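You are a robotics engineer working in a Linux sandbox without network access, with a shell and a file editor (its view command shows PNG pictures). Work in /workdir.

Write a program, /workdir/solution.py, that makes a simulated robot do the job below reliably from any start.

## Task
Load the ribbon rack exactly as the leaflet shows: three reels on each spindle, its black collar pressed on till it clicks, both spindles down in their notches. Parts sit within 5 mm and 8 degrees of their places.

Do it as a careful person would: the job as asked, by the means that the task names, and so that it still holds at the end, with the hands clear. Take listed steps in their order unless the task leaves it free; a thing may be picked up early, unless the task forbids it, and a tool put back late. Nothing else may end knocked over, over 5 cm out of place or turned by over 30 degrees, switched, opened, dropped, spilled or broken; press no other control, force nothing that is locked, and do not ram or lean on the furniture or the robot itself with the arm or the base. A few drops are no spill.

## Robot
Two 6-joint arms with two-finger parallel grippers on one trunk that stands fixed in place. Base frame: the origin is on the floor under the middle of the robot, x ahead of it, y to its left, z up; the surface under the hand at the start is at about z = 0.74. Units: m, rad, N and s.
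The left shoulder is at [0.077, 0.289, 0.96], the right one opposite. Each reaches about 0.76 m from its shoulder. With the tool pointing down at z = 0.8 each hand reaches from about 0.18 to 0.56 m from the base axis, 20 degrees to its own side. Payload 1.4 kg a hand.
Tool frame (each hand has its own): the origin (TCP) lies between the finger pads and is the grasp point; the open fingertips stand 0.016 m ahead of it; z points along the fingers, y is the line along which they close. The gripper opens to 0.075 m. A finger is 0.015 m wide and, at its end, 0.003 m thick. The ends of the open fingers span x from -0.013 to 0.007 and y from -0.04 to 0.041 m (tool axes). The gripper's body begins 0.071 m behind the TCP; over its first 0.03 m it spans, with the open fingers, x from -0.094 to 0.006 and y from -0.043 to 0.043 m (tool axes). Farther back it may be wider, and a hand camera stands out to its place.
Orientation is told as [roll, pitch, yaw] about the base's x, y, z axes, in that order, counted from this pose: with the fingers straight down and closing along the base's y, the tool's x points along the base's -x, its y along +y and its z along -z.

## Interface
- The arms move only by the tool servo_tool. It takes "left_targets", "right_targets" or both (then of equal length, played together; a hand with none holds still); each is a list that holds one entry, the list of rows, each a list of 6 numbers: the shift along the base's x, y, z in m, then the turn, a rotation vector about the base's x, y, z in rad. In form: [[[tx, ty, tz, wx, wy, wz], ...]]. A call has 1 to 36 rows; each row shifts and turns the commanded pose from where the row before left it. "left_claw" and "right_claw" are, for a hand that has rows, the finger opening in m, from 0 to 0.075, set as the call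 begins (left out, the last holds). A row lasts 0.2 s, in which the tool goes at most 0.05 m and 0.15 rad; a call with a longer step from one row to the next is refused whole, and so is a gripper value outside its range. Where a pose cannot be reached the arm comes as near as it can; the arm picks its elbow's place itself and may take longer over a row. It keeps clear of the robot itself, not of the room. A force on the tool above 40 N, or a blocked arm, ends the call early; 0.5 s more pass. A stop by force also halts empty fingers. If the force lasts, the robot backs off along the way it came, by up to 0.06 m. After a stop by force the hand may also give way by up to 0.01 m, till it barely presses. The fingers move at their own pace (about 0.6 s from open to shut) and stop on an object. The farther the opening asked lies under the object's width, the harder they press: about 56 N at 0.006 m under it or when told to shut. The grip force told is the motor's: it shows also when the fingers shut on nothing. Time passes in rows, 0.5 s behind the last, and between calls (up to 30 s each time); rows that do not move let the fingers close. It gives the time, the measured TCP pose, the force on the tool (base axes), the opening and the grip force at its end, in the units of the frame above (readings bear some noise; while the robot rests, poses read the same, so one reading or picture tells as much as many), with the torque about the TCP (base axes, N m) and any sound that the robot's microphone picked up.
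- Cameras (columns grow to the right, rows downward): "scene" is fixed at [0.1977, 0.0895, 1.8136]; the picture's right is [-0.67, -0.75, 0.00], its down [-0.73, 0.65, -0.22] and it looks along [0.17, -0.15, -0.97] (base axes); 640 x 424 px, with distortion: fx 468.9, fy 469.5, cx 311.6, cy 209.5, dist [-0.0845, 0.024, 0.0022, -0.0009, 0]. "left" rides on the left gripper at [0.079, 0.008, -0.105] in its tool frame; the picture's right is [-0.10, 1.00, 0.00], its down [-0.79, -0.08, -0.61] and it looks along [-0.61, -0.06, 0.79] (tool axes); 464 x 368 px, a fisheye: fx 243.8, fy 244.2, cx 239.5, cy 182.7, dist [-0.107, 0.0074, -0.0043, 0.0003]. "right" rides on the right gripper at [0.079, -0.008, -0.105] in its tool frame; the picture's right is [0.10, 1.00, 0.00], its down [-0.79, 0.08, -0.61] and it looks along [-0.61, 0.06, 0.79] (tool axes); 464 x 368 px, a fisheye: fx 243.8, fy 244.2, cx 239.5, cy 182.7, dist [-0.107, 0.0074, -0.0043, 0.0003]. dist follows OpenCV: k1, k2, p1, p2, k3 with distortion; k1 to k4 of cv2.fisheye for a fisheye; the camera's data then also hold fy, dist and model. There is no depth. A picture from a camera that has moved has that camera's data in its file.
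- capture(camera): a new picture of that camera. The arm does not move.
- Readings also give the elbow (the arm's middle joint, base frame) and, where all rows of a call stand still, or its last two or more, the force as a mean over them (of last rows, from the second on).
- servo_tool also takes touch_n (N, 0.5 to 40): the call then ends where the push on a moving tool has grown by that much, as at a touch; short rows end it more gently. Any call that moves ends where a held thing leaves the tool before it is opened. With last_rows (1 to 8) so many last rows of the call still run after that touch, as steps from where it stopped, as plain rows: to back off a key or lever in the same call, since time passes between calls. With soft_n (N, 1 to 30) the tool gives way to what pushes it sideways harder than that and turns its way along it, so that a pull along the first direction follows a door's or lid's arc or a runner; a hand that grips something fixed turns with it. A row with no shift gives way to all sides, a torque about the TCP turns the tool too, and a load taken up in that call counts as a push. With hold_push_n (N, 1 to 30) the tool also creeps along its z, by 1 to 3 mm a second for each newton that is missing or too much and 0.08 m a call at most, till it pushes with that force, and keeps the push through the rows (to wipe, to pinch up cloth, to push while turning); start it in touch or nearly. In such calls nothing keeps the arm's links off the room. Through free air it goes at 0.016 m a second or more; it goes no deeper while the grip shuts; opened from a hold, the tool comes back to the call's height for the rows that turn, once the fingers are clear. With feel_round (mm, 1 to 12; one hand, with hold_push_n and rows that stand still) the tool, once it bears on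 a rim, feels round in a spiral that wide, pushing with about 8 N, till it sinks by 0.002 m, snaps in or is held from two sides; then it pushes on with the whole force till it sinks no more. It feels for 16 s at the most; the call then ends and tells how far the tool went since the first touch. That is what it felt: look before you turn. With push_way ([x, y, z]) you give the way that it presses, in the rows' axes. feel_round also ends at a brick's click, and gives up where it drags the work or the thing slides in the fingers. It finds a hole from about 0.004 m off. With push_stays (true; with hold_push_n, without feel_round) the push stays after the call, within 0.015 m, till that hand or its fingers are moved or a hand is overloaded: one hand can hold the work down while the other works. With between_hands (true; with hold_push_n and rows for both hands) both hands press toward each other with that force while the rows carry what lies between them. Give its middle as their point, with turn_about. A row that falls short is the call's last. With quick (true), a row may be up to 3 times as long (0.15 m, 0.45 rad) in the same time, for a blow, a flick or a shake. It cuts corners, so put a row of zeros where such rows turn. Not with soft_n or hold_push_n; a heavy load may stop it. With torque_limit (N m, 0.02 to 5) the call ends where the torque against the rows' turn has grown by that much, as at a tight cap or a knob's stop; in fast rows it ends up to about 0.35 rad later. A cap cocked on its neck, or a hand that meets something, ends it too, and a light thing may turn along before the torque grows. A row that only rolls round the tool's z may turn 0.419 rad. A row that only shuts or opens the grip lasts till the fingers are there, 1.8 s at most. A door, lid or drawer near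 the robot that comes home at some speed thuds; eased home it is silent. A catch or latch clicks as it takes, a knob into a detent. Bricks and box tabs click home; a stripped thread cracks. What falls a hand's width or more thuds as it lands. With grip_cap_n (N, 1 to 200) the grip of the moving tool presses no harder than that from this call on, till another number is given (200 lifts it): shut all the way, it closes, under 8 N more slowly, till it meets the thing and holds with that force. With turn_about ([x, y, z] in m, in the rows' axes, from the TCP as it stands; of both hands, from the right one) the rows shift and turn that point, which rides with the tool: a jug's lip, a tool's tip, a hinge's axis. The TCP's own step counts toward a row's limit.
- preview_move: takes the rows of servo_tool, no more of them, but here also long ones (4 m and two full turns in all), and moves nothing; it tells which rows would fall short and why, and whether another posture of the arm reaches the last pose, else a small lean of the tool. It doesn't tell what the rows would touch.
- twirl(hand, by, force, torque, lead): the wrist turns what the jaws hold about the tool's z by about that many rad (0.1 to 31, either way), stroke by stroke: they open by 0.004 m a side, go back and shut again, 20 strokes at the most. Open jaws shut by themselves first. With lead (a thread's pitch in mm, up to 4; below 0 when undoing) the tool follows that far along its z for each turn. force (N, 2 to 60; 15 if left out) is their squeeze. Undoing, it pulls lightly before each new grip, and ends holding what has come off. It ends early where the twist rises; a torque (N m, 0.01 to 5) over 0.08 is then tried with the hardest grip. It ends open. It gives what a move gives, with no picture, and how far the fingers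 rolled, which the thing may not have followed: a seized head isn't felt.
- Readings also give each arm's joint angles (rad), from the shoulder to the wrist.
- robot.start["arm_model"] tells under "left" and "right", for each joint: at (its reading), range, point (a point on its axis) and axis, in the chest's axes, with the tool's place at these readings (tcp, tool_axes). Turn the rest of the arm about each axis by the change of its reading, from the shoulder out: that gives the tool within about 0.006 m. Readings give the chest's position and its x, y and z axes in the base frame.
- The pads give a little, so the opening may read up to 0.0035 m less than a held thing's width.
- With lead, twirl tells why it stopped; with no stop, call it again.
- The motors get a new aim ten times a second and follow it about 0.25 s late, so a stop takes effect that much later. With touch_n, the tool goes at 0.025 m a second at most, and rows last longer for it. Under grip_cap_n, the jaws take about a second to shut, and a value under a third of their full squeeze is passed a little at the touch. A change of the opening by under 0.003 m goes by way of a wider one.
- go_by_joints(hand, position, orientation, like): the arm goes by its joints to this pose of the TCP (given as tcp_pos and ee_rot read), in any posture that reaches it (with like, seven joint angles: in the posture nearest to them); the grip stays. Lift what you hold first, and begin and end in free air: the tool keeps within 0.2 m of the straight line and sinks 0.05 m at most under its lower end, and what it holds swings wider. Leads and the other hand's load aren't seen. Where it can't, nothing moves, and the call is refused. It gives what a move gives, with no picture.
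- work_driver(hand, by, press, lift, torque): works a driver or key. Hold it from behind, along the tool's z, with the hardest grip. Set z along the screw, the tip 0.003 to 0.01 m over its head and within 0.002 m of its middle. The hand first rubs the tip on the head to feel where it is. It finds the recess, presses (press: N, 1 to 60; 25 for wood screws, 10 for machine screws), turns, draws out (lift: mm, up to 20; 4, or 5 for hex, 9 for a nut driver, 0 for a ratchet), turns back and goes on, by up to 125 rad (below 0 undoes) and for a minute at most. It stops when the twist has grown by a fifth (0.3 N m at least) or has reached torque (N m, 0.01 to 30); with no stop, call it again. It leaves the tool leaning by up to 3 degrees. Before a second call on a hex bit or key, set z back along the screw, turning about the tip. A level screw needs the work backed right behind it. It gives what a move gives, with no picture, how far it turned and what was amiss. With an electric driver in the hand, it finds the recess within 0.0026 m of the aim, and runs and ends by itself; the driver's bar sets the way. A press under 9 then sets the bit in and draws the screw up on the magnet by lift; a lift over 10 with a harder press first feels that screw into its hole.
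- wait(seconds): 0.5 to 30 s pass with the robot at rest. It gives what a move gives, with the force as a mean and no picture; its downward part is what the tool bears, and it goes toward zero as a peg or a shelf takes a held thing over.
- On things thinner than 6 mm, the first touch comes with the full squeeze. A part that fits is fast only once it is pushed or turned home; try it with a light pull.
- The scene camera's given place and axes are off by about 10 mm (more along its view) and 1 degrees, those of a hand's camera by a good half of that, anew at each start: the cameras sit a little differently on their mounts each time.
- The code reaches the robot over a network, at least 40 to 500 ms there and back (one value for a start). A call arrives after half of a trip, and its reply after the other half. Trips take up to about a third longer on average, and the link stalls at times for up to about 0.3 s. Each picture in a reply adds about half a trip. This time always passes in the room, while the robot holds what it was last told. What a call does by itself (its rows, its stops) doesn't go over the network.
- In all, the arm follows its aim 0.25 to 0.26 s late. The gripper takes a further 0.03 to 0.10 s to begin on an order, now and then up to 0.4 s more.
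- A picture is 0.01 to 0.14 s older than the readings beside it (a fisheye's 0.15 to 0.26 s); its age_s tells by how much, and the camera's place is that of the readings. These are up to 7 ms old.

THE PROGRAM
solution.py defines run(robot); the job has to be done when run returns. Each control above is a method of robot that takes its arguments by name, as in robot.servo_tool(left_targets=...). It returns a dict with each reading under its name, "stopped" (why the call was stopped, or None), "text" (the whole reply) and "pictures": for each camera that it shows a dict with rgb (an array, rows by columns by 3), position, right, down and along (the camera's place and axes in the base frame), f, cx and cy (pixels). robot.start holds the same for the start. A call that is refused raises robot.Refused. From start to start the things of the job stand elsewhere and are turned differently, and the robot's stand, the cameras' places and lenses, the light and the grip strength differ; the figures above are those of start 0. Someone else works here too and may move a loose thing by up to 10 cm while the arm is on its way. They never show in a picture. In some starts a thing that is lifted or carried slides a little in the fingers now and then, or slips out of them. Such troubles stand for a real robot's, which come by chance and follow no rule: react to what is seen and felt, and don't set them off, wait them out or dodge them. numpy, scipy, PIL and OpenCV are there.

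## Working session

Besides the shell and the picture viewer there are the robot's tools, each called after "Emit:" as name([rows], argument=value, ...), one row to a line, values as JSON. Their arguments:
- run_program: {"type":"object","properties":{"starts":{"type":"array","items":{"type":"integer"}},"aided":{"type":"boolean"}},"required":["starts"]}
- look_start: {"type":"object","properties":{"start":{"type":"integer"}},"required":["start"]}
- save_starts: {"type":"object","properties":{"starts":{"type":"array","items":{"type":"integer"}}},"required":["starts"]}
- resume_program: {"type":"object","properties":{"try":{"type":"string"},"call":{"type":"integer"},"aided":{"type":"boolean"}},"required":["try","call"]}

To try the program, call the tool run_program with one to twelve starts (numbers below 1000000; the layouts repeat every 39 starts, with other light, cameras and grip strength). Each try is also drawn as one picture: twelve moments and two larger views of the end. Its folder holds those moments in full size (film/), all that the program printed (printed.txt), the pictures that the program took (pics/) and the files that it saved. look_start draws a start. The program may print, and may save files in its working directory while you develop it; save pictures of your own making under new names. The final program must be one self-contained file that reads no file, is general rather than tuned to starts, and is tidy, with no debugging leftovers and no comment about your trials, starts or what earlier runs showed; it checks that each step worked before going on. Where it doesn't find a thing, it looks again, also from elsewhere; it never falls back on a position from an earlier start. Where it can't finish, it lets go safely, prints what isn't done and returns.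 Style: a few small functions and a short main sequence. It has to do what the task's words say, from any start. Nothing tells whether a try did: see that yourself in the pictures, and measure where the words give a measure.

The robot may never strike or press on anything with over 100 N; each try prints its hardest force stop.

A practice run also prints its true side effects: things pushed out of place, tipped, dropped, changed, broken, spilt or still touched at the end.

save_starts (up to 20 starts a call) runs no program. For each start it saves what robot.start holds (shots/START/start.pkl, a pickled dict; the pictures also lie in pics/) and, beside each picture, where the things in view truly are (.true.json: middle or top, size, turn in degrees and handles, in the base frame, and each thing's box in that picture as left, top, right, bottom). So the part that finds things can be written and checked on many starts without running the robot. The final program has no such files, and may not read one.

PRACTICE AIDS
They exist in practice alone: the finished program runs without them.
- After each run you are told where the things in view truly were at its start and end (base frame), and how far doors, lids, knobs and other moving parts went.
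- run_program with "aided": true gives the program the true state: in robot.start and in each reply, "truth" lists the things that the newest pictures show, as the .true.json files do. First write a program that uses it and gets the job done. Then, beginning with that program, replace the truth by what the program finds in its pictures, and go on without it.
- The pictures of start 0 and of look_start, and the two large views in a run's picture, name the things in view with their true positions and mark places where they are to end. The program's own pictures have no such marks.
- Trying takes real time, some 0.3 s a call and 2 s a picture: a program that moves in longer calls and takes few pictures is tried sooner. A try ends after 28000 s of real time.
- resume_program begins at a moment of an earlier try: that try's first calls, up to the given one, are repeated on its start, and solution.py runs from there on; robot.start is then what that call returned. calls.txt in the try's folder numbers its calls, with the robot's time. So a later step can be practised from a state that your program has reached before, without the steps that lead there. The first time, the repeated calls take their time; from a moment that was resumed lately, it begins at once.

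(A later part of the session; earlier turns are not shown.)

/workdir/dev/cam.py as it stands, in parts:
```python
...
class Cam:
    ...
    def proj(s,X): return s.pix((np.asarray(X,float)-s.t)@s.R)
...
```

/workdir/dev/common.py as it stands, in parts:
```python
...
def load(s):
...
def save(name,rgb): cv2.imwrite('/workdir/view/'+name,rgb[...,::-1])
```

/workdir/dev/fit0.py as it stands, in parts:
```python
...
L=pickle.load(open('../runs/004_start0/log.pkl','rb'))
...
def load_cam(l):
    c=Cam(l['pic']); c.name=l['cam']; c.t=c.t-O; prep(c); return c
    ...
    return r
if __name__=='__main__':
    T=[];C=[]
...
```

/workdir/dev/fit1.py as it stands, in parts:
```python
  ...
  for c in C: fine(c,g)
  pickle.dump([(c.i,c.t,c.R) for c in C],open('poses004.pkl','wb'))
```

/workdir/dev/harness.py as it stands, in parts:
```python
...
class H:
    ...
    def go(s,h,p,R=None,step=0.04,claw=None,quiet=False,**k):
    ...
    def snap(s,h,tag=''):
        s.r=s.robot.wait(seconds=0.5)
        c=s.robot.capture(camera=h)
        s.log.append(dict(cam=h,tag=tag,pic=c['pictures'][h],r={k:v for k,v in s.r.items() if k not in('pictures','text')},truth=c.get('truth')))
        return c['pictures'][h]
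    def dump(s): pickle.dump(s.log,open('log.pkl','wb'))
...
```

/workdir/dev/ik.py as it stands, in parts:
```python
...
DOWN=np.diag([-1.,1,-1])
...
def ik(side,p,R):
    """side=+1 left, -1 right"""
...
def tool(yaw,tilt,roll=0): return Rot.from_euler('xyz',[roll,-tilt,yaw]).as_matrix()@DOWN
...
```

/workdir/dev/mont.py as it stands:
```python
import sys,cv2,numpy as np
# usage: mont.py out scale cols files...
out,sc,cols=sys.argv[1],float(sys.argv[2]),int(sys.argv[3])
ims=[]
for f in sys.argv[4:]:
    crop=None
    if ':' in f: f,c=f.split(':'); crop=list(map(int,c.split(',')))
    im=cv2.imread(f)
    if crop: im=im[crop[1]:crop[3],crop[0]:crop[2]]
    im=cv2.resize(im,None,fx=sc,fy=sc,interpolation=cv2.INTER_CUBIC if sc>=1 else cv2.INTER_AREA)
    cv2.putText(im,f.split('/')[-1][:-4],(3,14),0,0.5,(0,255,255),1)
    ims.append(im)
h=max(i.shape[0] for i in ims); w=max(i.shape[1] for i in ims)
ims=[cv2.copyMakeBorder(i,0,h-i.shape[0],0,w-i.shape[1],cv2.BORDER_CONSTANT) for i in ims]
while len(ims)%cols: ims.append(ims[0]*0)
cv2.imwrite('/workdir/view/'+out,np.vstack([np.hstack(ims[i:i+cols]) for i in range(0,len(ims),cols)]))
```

View /workdir/view/a.png

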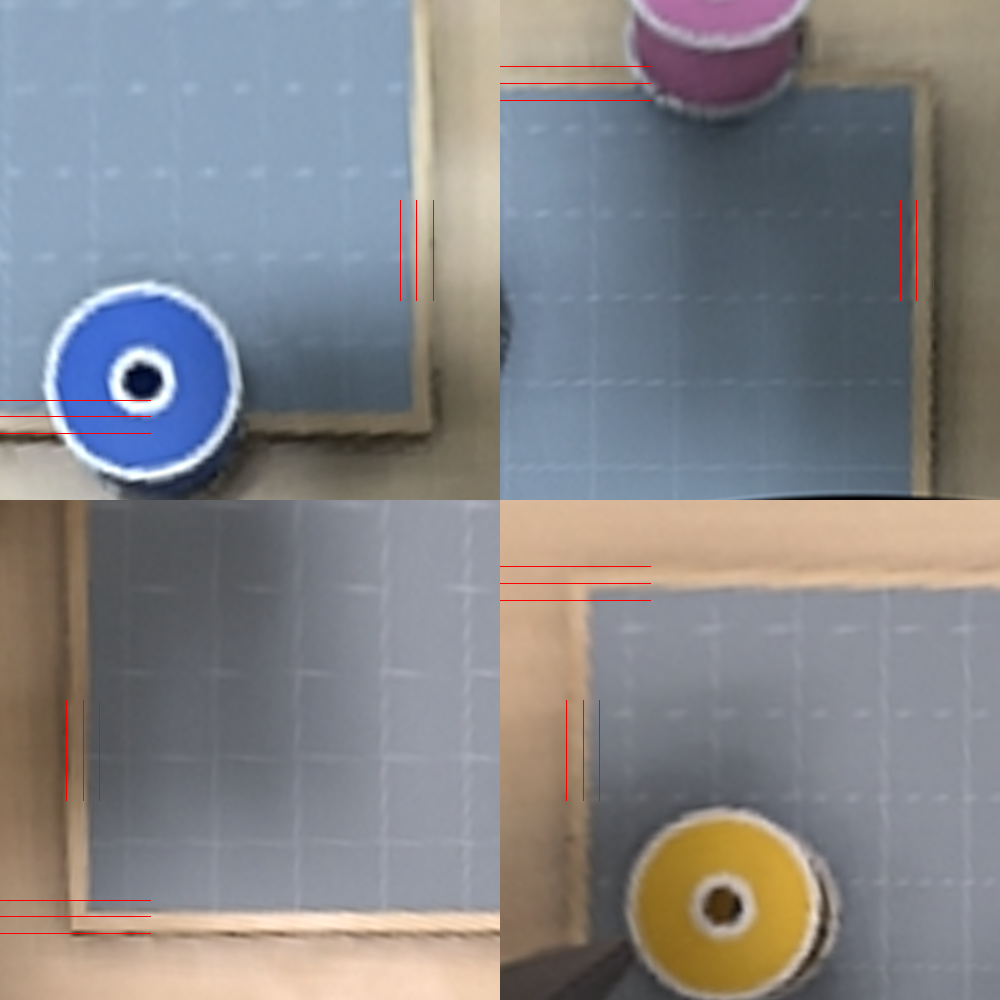

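```bash
cd /workdir/dev; cat > meas.py <<'E'
from fit0 import *
Ps={i:(t,R) for i,t,R in pickle.load(open('poses004.pkl','rb'))}
def cam(i):
    c=load_cam(L[i]); c.t,c.R=Ps[i]; return c
def rectify(c,o,u,v,ur,vr,res,tick=0.01,label=''):
    a,b=np.meshgrid(np.arange(ur[0],ur[1],res),np.arange(vr[1],vr[0],-res))
    m=c.proj(np.array(o)+a[...,None]*np.array(u)+b[...,None]*np.array(v)).astype(np.float32)
    t=cv2.remap(c.rgb,m[...,0],m[...,1],cv2.INTER_CUBIC)
    for x in np.arange(np.ceil(ur[0]/tick)*tick,ur[1],tick):
        px=int(round((x-ur[0])/res)); cv2.putText(t,'%d'%round(x*1e3),(px-8,t.shape[0]-3),0,0.35,(255,255,0))
        for y in np.arange(np.ceil(vr[0]/tick)*tick,vr[1],tick):
            py=int(round((vr[1]-y)/res)); cv2.circle(t,(px,py),1,(255,0,0),-1); cv2.putText(t,'%d'%round(y*1e3),(0,py+4),0,0.35,(255,255,0))
    cv2.putText(t,label,(30,14),0,0.5,(0,255,0))
    return t
if __name__=='__main__':
  T=[rectify(cam(i),(0,y,0),(1,0,0),(0,0,1),(-0.07,0.11),(-0.005,0.105),0.0002,label='%d y=%g'%(i,y)) for i,y in ((7,0.05),(23,0.06),(15,-0.06),(16,-0.06))]
  save('a.png',np.vstack([np.hstack(T[:2]),np.hstack(T[2:])]))
  T=[rectify(cam(i),(0,0,z),(1,0,0),(0,1,0),(-0.07,0.11),(-0.07,0.07),0.0003,label='%d z=%g'%(i,z)) for i,z in ((3,0.014),(5,0.014),(10,0.014),(23,0.014),(7,0.014),(2,0.014))]
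  save('b.png',np.vstack([np.hstack(T[:3]),np.hstack(T[3:])]))
E
python3 meas.py
```

```text
(no output)
```

View /workdir/view/a.png

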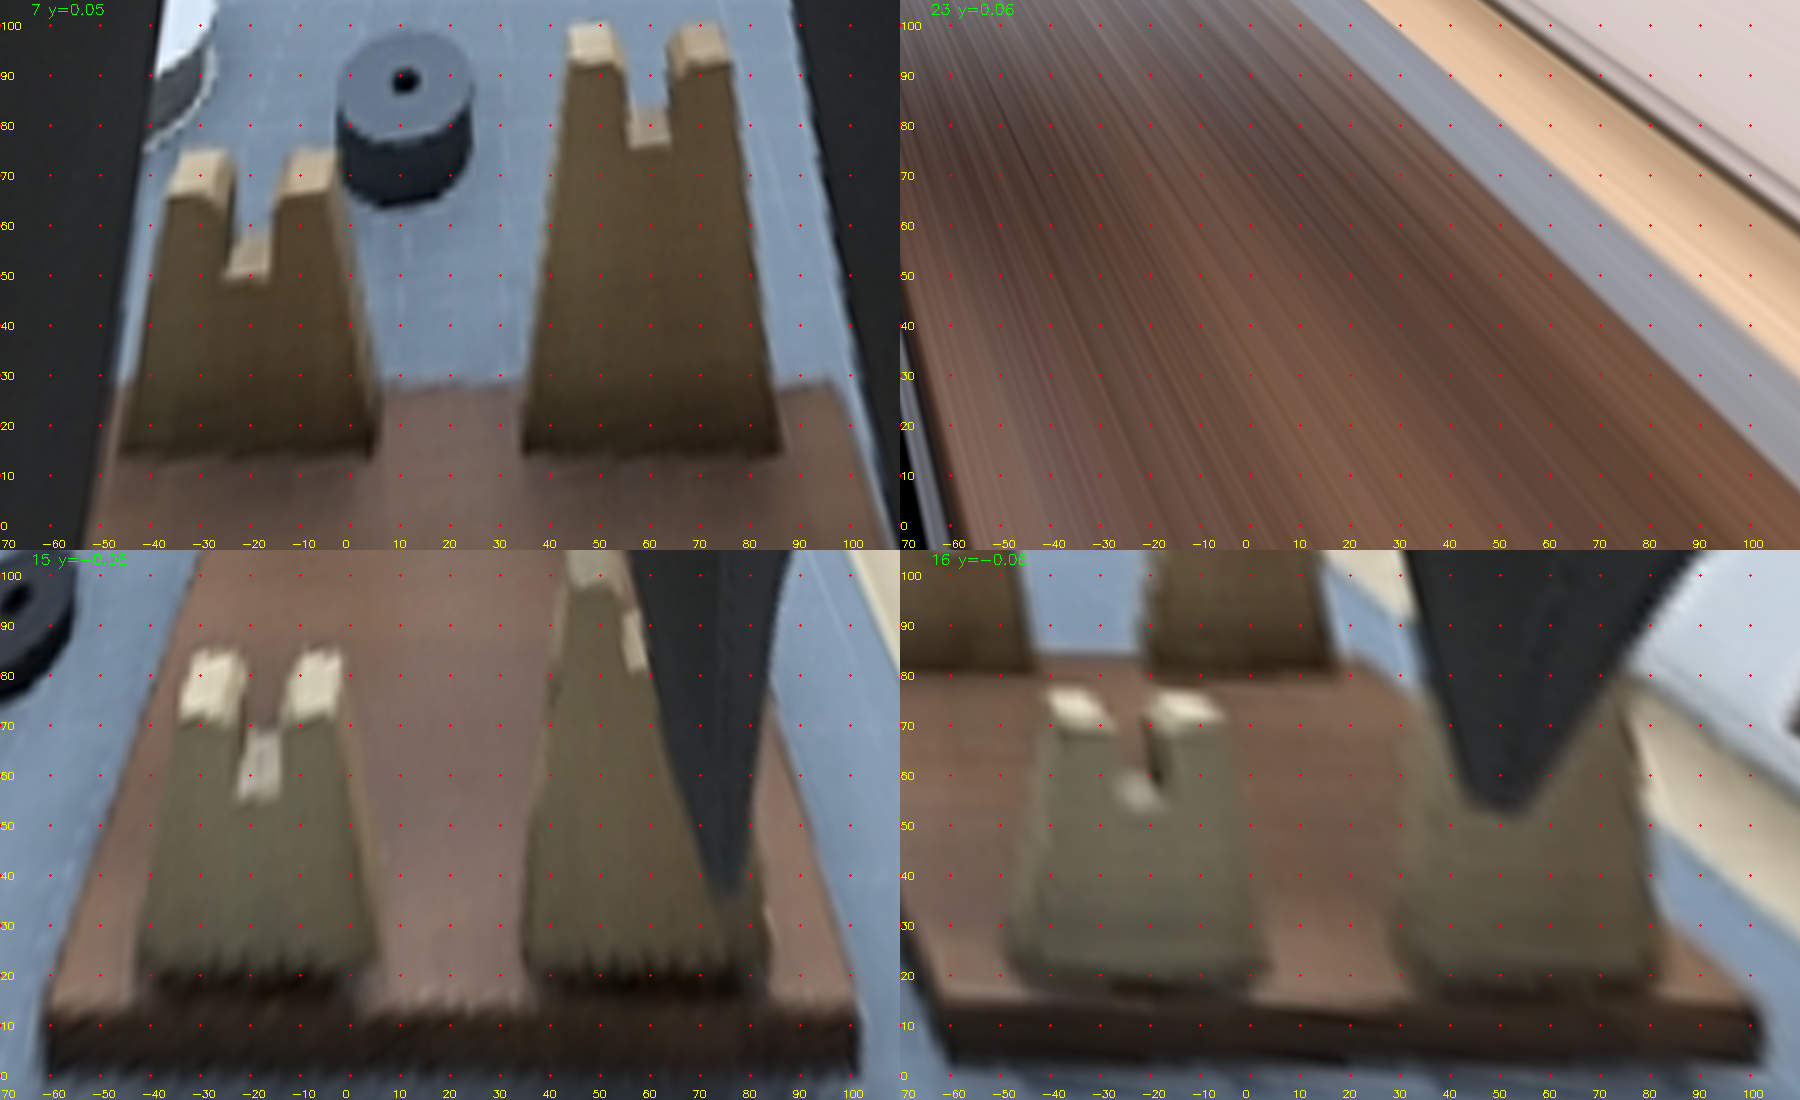

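View /workdir/view/b.png

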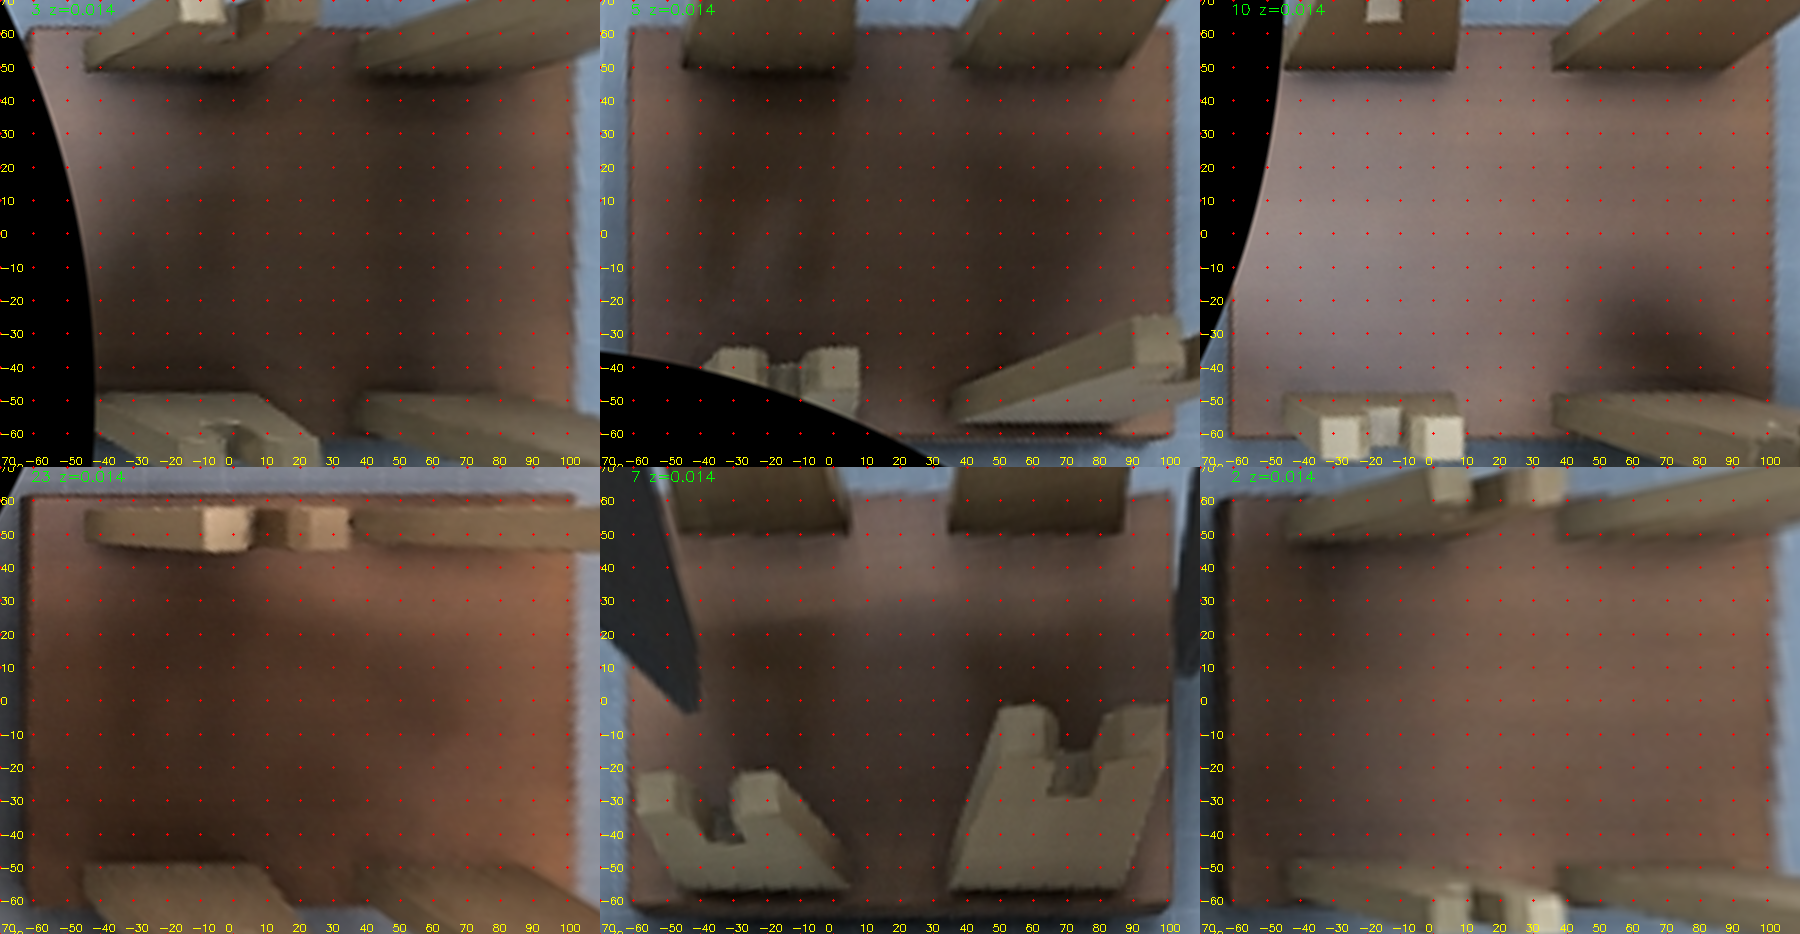

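```bash
cd /workdir/dev; python3 -c "
from meas import *
T=[]
for p,ids in (((0.132,-0.099,0),(7,8,18,12)),((-0.144,0.075,0),(21,26,30,1))):
  for i in ids:
    c=cam(i); d=np.array(p)-c.t; u=np.array([d[1],-d[0],0]); u/=np.linalg.norm(u)
    T.append(rectify(c,p,u,(0,0,1),(-0.025,0.025),(-0.015,0.14),0.0002,label='%d el%.0f'%(i,np.degrees(np.arctan2(c.t[2]-0.02,np.hypot(*d[:2]))))))
save('a.png',np.hstack(T))
T=[rectify(cam(i),(0,0,0.019),(1,0,0),(0,1,0),(-0.03,0.04),(y-0.035,y+0.035),0.0002,label='%d'%i) for y,ids in ((-0.135,(7,11,12,14,1)),(0.135,(25,26,24,28,21))) for i in ids]
T=[t[:350,:350] for t in T]
save('b.png',np.vstack([np.hstack(T[:5]),np.hstack(T[5:])]))
"
```

```text
(no output)
```

View /workdir/view/a.png

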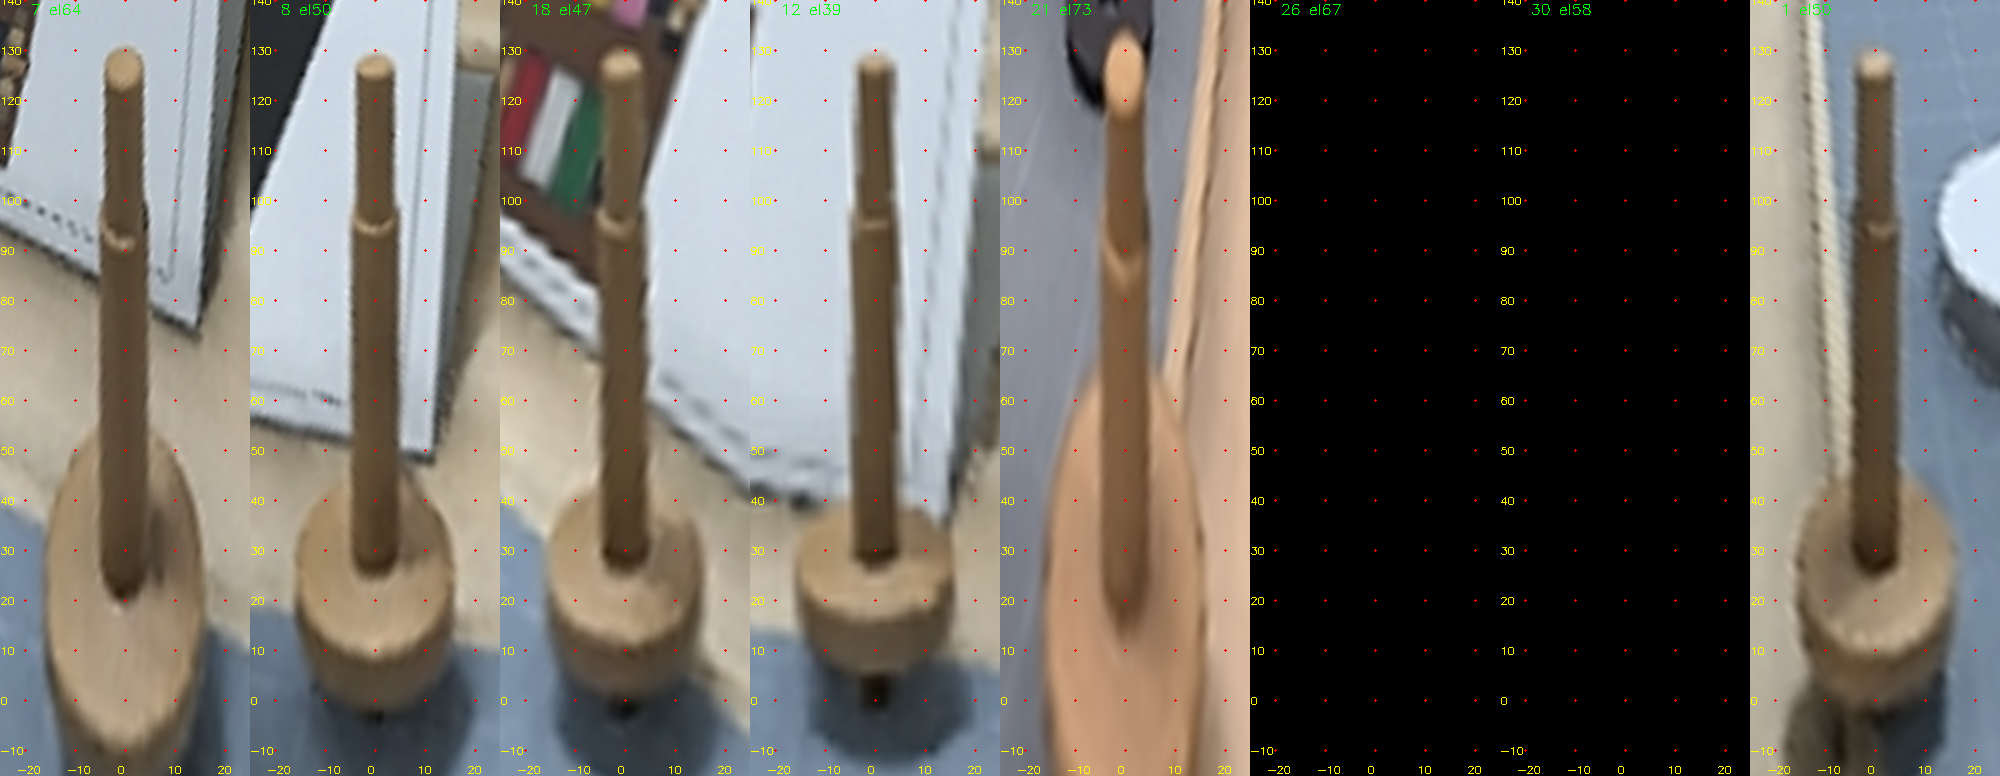

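View /workdir/view/b.png

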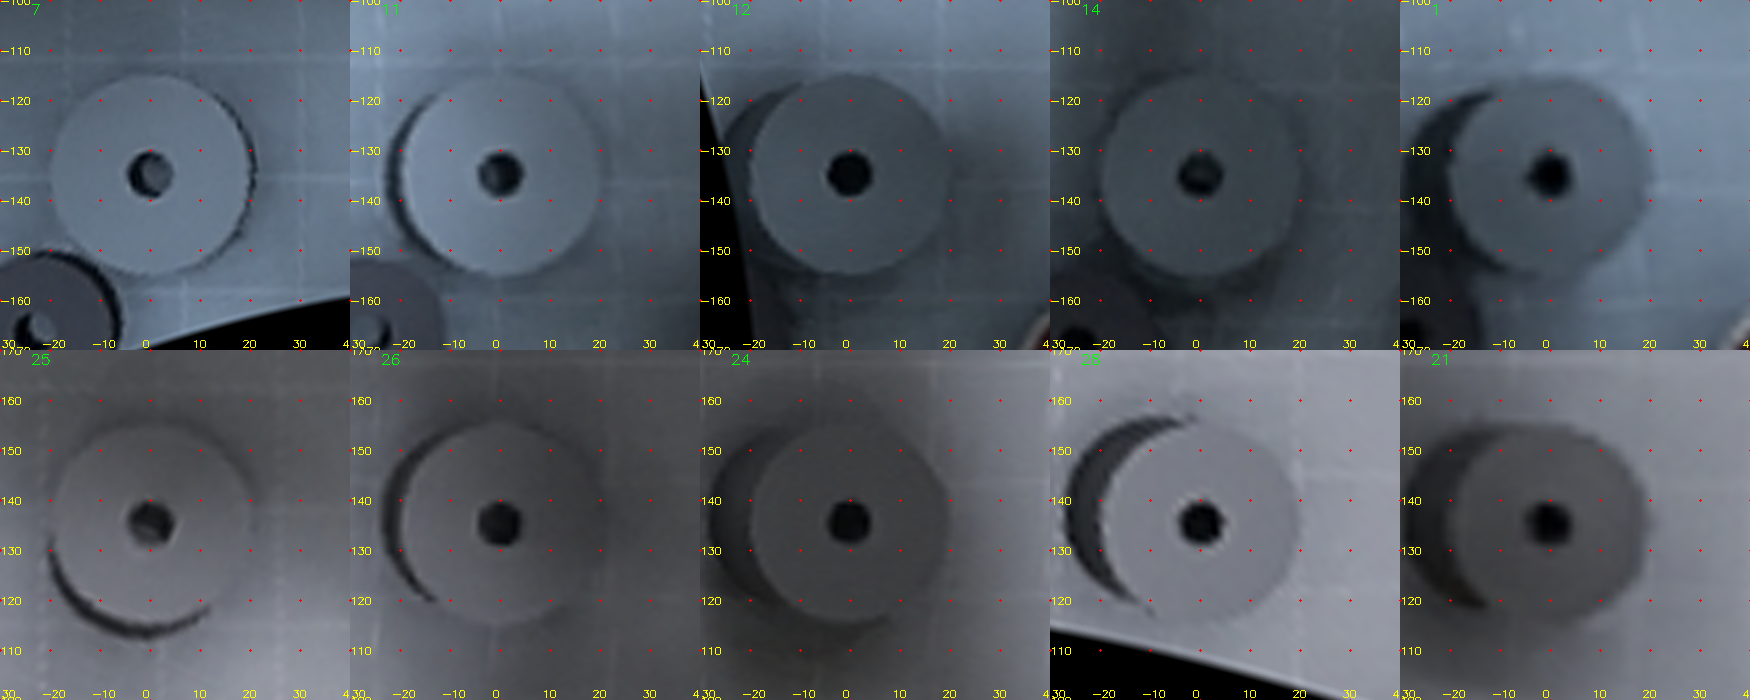

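```bash
cd /workdir/dev; cat >> ik.py <<'E'
def fk(side,q):
    Rz=lambda a:Rot.from_rotvec([0,0,a]).as_matrix(); Ry=lambda a:Rot.from_rotvec([0,a,0]).as_matrix(); Rx=lambda a:Rot.from_rotvec([a,0,0]).as_matrix()
    R=Rz(-side*q[0]); p=np.array([0.06,0.3*side,0.96])+R@[0.02,0,0]; P=[p]
    R=R@Ry(q[1]); p=p+R@[0,0,0.264]; P.append(p)
    R=R@Ry(q[2]-np.pi/2); p=p+R@[0.245,0,0.06]; P.append(p)
    R=R@Ry(q[3]-np.pi/2); p=p+R@[0,0,-0.074]; P.append(p)
    R=R@Rx(side*(q[4]-np.pi/2))@Rz(side*q[5])@DOWN
    return p+R@[0.044,0,0.1663],R,P
E
cat > armerr.py <<'E'
from meas import *
from ik import *
from scipy.optimize import least_squares
np.set_printoptions(precision=1,suppress=True,linewidth=200)
for h,s in (('right',-1),('left',1)):
    D=[]
    for i,(t,R) in Ps.items():
        l=L[i]
        if l['cam']!=h: continue
        r=l['r']; p=np.array(r[h+'_tcp_pos']); Rt=Rot.from_euler('xyz',r[h+'_ee_rot']).as_matrix()@DOWN
        q=np.array(r[h+'_joint angles'])[[0,1,3,4,5,6]]; c=Cam(l['pic'])
        D.append((q,t+O,R,Rt.T@(c.t-p),Rt.T@c.R,p,Rt))
    mt=np.mean([d[3] for d in D],0); mR=Rot.from_matrix([d[4] for d in D]).mean().as_matrix()
    print('mount',mt*1e3,np.std([d[3] for d in D],0)*1e3, 'fk err',np.abs([fk(s,d[0])[0]-d[5] for d in D]).max(0)*1e3)
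    def grav(q):
        p,R,P=fk(s,q); e=np.array([np.cos(-s*q[0]),np.sin(-s*q[0]),0]); hand=p-0.11*R[:,2]-0.04*R[:,0]
        pts=[(P[0]+P[1])/2,(P[1]+P[2])/2,P[3],hand]; m=[1.2,1,0.5,0.7]
        g=[sum(m[k]*(pts[k]-P[j])@e for k in range(j,4)) for j in range(3)]
        n=np.array([-e[1],e[0],0])
        return np.array(g+[(hand-P[3])@n])
    def res(x,mode):
        o=[]
        for q,t,R,*_ in D:
            qq=q+x[:6]
            if mode>0: qq[1:5]+=x[12:16]*grav(q)
            p,Rt,_=fk(s,qq)
            if mode>1: p=p+x[16:19]
            tc=p+Rt@(mt+x[6:9]); Rc=Rt@rot(x[9:12])@mR
            # error at the TCP
            tcp_true=t-R@mR.T@rot(x[9:12]).T@(mt+x[6:9])
            o.append(np.r_[(tcp_true-p)*1e3,np.degrees(Rot.from_matrix(R@Rc.T).as_rotvec())*2])
        return np.r_[np.ravel(o),x[:6]*10,x[6:9]*150,x[9:12]*60,x[12:16]*5,x[16:19]*100]
    for mode in (0,1,2):
        f=least_squares(res,np.zeros(19),args=(mode,)); e=f.fun[:6*len(D)].reshape(-1,6)/[1,1,1,2,2,2]
        print(h,mode,'dq',np.degrees(f.x[:6]),'mount',f.x[6:9]*1e3,np.degrees(f.x[9:12]),'flex',np.degrees(f.x[12:16]),f.x[16:]*1e3,'rms',e.std(0).round(2).tolist())
    x=f.x
    for d,ee in zip(D,e): print(np.degrees(d[0]),ee,'tcp true-read',(d[1]-d[2]@mR.T@rot(x[9:12]).T@(mt+x[6:9])-d[5])*1e3)
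E
python3 armerr.py
```

```text
mount [  79.3   -7.9 -105.6] [0.2 0.3 0.2] fk err [0.4 0.6 0.6]
right 0 dq [ 0.9 -0.5  1.  -1.1  1.4 -1.9] mount [-4.   6.5  4.9] [ 0.  -0.7 -0.3] flex [0. 0. 0. 0.] [0. 0. 0.] rms [0.92, 0.97, 0.73, 0.21, 0.16, 0.13]
right 1 dq [ 0.9 -1.5  1.5 -1.3  1.4 -1.9] mount [-4.4  6.4  5.4] [-0.  -0.5 -0.3] flex [ 0.9 -0.6  1.8 -1.6] [0. 0. 0.] rms [0.9, 0.98, 0.38, 0.2, 0.1, 0.13]
right 2 dq [ 0.3 -0.6 -0.2 -0.5  1.4 -2.5] mount [-4.5  6.3  5.1] [-0.2 -0.5 -0.3] flex [ 0.4  0.2  4.7 -2.8] [-4.   3.8 -2.8] rms [0.36, 0.71, 0.37, 0.16, 0.1, 0.13]
[-11.2  14.9  94.7  70.6  90.  -11.4] [-0.6 -0.6 -0.3  0.2 -0.  -0.2] tcp true-read [-1.5 -1.9 -0.9]
[14.3 15.8 93.6 70.1 89.8 14.1] [-0.  -0.5  0.2 -0.  -0.1 -0.1] tcp true-read [-0.1 -0.4 -0.8]
[37.9 23.1 80.2 68.7 96.  37.4] [ 0.1  0.2  0.4 -0.1 -0.  -0. ] tcp true-read [-0.1  1.5  0.1]
[ 32.3  33.9  73.3  55.7 100.2  30.6] [-0.5  0.9  0.3 -0.  -0.1  0.1] tcp true-read [-1.3  2.2  0.4]
[ 33.1  43.9  56.1  80.7 109.9  93.1] [ 0.5 -0.7  0.6 -0.1  0.1 -0.2] tcp true-read [-1.3  2.6  0.3]
[ 30.2  33.4  74.2  54.4  80.3 -28.1] [ 0.  -0.1 -0.4 -0.3 -0.1  0.1] tcp true-read [ 1.   2.7 -0.1]
[32.9 32.6 80.  52.4 90.5  2.8] [ 0.5 -0.9 -0.3 -0.2  0.  -0.2] tcp true-read [1.1 0.9 0.2]
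[ 28.2  46.9  61.   71.8  89.8 -61.6] [-0.5  1.1  0.1  0.  -0.1  0.2] tcp true-read [1.5 4.4 0.4]
[ 23.9  42.9  68.1  60.5  86.6 -21.4] [-0.2  0.7  0.2 -0.1 -0.   0.1] tcp true-read [ 1.   2.3 -0.4]
[22.5 42.2 68.6 59.8 93.6 21.7] [-0.6  0.5 -0.3 -0.1  0.1  0.1] tcp true-read [-0.5  1.9 -0.3]
[18.9 49.4 56.7 73.4 90.3 48.3] [-0.2  0.3 -0.  -0.2  0.2  0.1] tcp true-read [-1.3  1.6 -1.1]
[12.3 41.1 63.1 76.1 90.2 12.4] [ 0.1  1.   0.  -0.   0.1  0.1] tcp true-read [-0.   1.3 -0.6]
[ 15.3  13.  106.1  32.1  97.6  13.4] [ 0.2 -1.1  0.5  0.1 -0.1 -0.1] tcp true-read [-1.5 -0.6  1.7]
[ 7.6 31.1 78.2 70.6 90.1 77.3] [-0.   0.4  0.3 -0.1 -0.   0.2] tcp true-read [-2.5  2.1 -1. ]
[ 18.3  36.4  70.8  73.2  90.  -51.5] [ 0.3 -0.5 -0.1 -0.1  0.  -0.1] tcp true-read [1.9 1.4 0.1]
[ 19.7  31.3  78.7  70.3  90.  -80.3] [ 0.1 -0.5 -0.2  0.   0.2 -0. ] tcp true-read [2.  2.5 0.8]
[-14.   -9.4 119.9  65.7  60.4 -83.2] [ 0.3 -0.4  0.5  0.1  0.1  0.1] tcp true-read [-0.  -0.7 -0.5]
[ -3.    3.2 108.2  68.7  89.8  -3.4] [ 0.2 -0.2 -0.3  0.3 -0.2 -0.1] tcp true-read [-0.8 -1.2 -1.3]
[-2.1 29.1 73.7 57.1 89.5 -2. ] [-0.4 -0.9 -0.4  0.  -0.2 -0.2] tcp true-read [-2.4 -0.8  0.1]
[-14.9  -3.9 122.2  61.4  89.8 -15. ] [ 0.5  1.1 -0.8  0.4 -0.1  0.1] tcp true-read [-0.6 -1.1 -1.3]
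mount [  78.8    8.2 -105.8] [0.5 0.5 0.1] fk err [0.4 0.4 0.6]
left 0 dq [ 0.1 -0.8  2.3 -2.9 -1.   0.8] mount [-0.1  1.8 -3.9] [ 1.7 -0.7 -0.2] flex [0. 0. 0. 0.] [0. 0. 0.] rms [2.2, 2.07, 3.18, 1.1, 0.51, 0.38]
left 1 dq [-0.  -4.9  6.2 -3.5 -1.3  1. ] mount [-1.2 -0.2 -0.3] [ 0.8 -0.7  0. ] flex [  3.4  -6.1   0.3 -16.2] [0. 0. 0.] rms [2.51, 1.88, 1.31, 0.57, 0.67, 0.3]
left 2 dq [-0.3 -1.6 -1.  -2.  -1.6  0.8] mount [-2.3 -1.2  1.1] [-0.1 -0.2  0. ] flex [ 1.3 -0.2  4.4  1.1] [-13.9   4.6  -9.8] rms [0.55, 0.79, 0.47, 0.14, 0.12, 0.2]
[11.2 14.9 94.7 70.6 89.8 11.1] [ 0.3 -0.4  0.3 -0.2 -0.1  0.1] tcp true-read [-0.6 -2.  -2.2]
[32.7 27.3 77.2 75.1 89.5 32.6] [ 1.  -0.8 -0.9  0.1 -0.   0.2] tcp true-read [-3.5 -6.3 -2.1]
[45.3 58.1 36.2 71.1 93.7 14.4] [ 0.5  1.  -0.5  0.2 -0.2  0.2] tcp true-read [-6.7 -5.1 -2.1]
[ 33.1  25.3  90.5  39.9 105.5  29.2] [-0.7 -0.8 -0.2  0.1 -0.1 -0.4] tcp true-read [-4.9 -6.5  2.8]
[24.6 40.5 63.1 76.  90.4 94.2] [-0.  -0.5  0.8  0.1 -0.3 -0.1] tcp true-read [-2.  -3.9  1. ]
[27.2 55.8 36.4 87.5 90.  26.3] [-0.5  1.1  0.2 -0.  -0.2  0.2] tcp true-read [-4.1 -2.4 -3.7]
[  3.7  -6.8 125.7  49.   62.9  35.4] [-0.1 -0.8 -0.3 -0.   0.1 -0.2] tcp true-read [-1.2  0.   3.4]
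[ 17.2  -6.4 117.8  68.4  90.1 115.6] [ 0.1  0.8  0.3 -0.2  0.1  0.2] tcp true-read [-0.8 -1.5  3.5]
[ 10.7  19.1  93.   48.3  93.7 109. ] [ 0.3 -0.5  0.2 -0.1 -0.1 -0.1] tcp true-read [-1.7 -0.4  7.5]
[  7.3 -18.2 134.   63.6  90.6 105.9] [-0.9  0.9 -0.  -0.3  0.  -0. ] tcp true-read [0.2 0.2 2.1]
```

```bash
cd /workdir
cat > solution.py <<'E'
import sys; sys.path.insert(0,'/workdir/dev')
from harness import *
def run(robot):
    H_=H(robot); rad=np.radians
    H_.go('left',[0.40,0.52,0.87],tool(0.5,0))
    H_.go('right',[0.40,-0.52,0.87],tool(-0.5,0))
    for c in (0.075,0.054,0.032,0.01,0.0,0.075):
        for h in ('left','right'):
            H_.go(h,H_.cmd[h][0],claw=c); H_.snap(h,'open%g'%c)
    H_.go('left',[0.30,0.3,0.95],tool(0,0))
    H_.go('right',[0.30,-0.3,0.95],tool(0,0))
    H_.go('left',[0.28,0.09,0.80],tool(0,0))
    H_.go('right',[0.27,-0.13,0.97],tool(rad(85),rad(45)))
    for yaw in (0,45,-45,-90,-135):
        H_.go('left',H_.cmd['left'][0]*[1,0,1]+[0,0.09 if yaw>-40 else 0.12,0],tool(rad(yaw),0)); H_.snap('right','side%d'%yaw); H_.snap('left','own%d'%yaw)
    H_.dump()
E
```

```text
(no output)
```

Emit:
run_program(starts=[9])

```text
start 9: the program ran to its end; ended at 63 s after 67 calls; force stops 0; side effects: none; picture: runs/005_start9/film.png
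truly, at the start (base frame, m): wooden spindle middle [0.598, -0.073, 0.804], turned -169.0 degrees; red ribbon reel middle [0.433, -0.344, 0.76], turned 145.0 degrees; white ribbon reel middle [0.56, 0.249, 0.76], turned 6.0 degrees; green ribbon reel middle [0.436, 0.204, 0.76], turned 98.0 degrees; wooden spindle middle [0.604, 0.041, 0.804], turned -166.0 degrees; blue ribbon reel middle [0.385, -0.132, 0.76], turned 15.0 degrees; yellow ribbon reel middle [0.452, 0.374, 0.751], turned 28.0 degrees; pink ribbon reel middle [0.332, -0.331, 0.76], turned -66.0 degrees; black collar middle [0.456, 0.291, 0.755], turned 156.0 degrees; black collar middle [0.557, -0.194, 0.755], turned 84.0 degrees; ribbon rack middle [0.46, -0.015, 0.796], turned -90.0 degrees; ribbon project board middle [0.44, -0.015, 0.754], turned -90.0 degrees
truly, at the end (base frame, m): wooden spindle middle [0.598, -0.073, 0.804], turned -169.0 degrees; red ribbon reel middle [0.433, -0.344, 0.76], turned 145.0 degrees; white ribbon reel middle [0.56, 0.249, 0.76], turned 6.0 degrees; green ribbon reel middle [0.436, 0.204, 0.76], turned 98.0 degrees; wooden spindle middle [0.604, 0.041, 0.804], turned -166.0 degrees; blue ribbon reel middle [0.385, -0.132, 0.76], turned 15.0 degrees; yellow ribbon reel middle [0.452, 0.374, 0.751], turned 28.0 degrees; pink ribbon reel middle [0.332, -0.331, 0.76], turned -66.0 degrees; black collar middle [0.456, 0.291, 0.755], turned 156.0 degrees; black collar middle [0.557, -0.194, 0.755], turned 84.0 degrees; ribbon project board middle [0.44, -0.015, 0.754], turned -90.0 degrees; ribbon rack middle [0.46, -0.015, 0.796], turned -90.0 degrees
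GO left [0.4  0.52 0.87] err [-0.6  0.4  1.2] [ 0.3 -0.1 -0.2] F [0.2, -0.4, 0.8] op 0.075 0.0 None 
GO right [ 0.4  -0.52  0.87] err [ 0.  -0.3  0.7] [0.1 0.2 0.5] F [-12.0, 6.8, -1.2] op 0.0751 0.0 None 
GO left [0.4  0.52 0.87] err [-0.5  0.2  1.5] [ 0.3 -0.1 -0.2] F [-2.0, -0.3, 0.0] op 0.075 0.1 None 
GO right [ 0.4  -0.52  0.87] err [ 0.5 -0.6  1. ] [-0.   0.2  0.2] F [-2.5, 2.1, -0.7] op 0.0751 0.0 None 
GO left [0.4  0.52 0.87] err [-0.1 -0.9  0.8] [ 0.3  0.  -0.3] F [-0.5, -0.6, -0.1] op 0.0538 0.0 None 
GO right [ 0.4  -0.52  0.87] err [ 0.8 -0.5  0.9] [-0.   0.2  0.2] F [-1.1, 0.6, 0.1] op 0.0542 0.0 None 
GO left [0.4  0.52 0.87] err [-0.3  0.4  0.8] [ 0.3 -0.1 -0.2] F [0.2, -0.1, 0.7] op 0.0317 0.0 None 
GO right [ 0.4  -0.52  0.87] err [ 0.9 -0.5  1. ] [-0.   0.2  0.2] F [-2.0, 1.5, 0.5] op 0.0319 0.0 None 
GO left [0.4  0.52 0.87] err [-1.2 -0.3 -0.1] [ 0.2  0.1 -0.1] F [-1.9, -1.7, -1.5] op 0.0099 0.1 None 
GO right [ 0.4  -0.52  0.87] err [ 1.2 -0.6  0.9] [-0.1  0.1  0.2] F [-2.1, 0.5, 0.5] op 0.0101 0.2 None 
GO left [0.4  0.52 0.87] err [-0.9 -0.3  0. ] [ 0.2  0.1 -0.1] F [-0.4, -0.3, -0.8] op 0.0 44.6 None 
GO right [ 0.4  -0.52  0.87] err [ 1.2 -0.6  0.9] [-0.1  0.1  0.2] F [-2.1, 1.3, -0.5] op 0.0 44.5 None 
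GO left [0.4  0.52 0.87] err [-0.5  0.   0.3] [ 0.2 -0.  -0.1] F [0.1, -0.1, -0.6] op 0.0749 0.0 None 
GO right [ 0.4  -0.52  0.87] err [ 1.7 -0.8  0.3] [-0.2 -0.1  0.1] F [0.7, -0.4, 0.4] op 0.0745 0.0 None 
GO left [0.3  0.3  0.95] err [2.3 0.6 1. ] [-0.1 -0.2  0.1] F [0.8, 1.2, -2.9] op 0.0749 0.1 None 
GO right [ 0.3  -0.3   0.95] err [ 0.8 -2.5 -0.3] [ 0.  -0.4  0.2] F [0.8, -1.7, -0.8] op 0.0745 0.0 None 
GO left [0.28 0.09 0.8 ] err [-2.   1.1  2.7] [-0.5  0.5  0.2] F [-6.1, 6.0, 2.6] op 0.0749 0.1 None 
GO right [ 0.27 -0.13  0.97] err [ 1.1 -2.4  0. ] [-0.1  0.1 -0.4] F [-2.7, 1.0, -3.4] op 0.0745 0.0 None 
GO left [0.28 0.09 0.8 ] err [-1.8  1.1  2.7] [-0.5  0.5  0.2] F [-0.2, 1.8, 0.5] op 0.0749 0.0 None 
GO left [0.28 0.09 0.8 ] err [-1.4 -0.3 -0.9] [ 0.2  0.4 -0.3] F [4.5, -4.0, -2.0] op 0.0749 0.0 None 
GO left [0.28 0.12 0.8 ] err [-0.3  0.5 -1.1] [0.2 0.2 0.2] F [-0.6, 1.4, 0.9] op 0.0749 0.1 None 
GO left [0.28 0.12 0.8 ] err [-1.1  1.7 -1.3] [0.2 0.2 0.4] F [0.0, -1.8, -2.1] op 0.0749 0.0 None 
GO left [0.28 0.12 0.8 ] err [-0.8  0.4 -0.4] [0.1 0.1 0.2] F [3.2, -1.4, -1.1] op 0.0749 0.0 None
```

```bash
cd /workdir/dev; python3 -c "
from cam import *; from common import save
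L=pickle.load(open('../runs/005_start9/log.pkl','rb'))
T=[cv2.resize(l['pic']['rgb'][::-1,::-1],None,fx=1.4,fy=1.4,interpolation=cv2.INTER_CUBIC) for l in L if l['tag'].startswith('side') or (l['tag']=='open0.032' and l['cam']=='right')]
save('a.png',np.vstack([np.hstack(T[:3]),np.hstack(T[3:6])]))
"; python3 mont.py b.png 3 2 ../shots/6/pics/000_scene.png:200,0,420,240 ../shots/14/pics/000_scene.png:150,0,450,260
```

```text
(no output)
```

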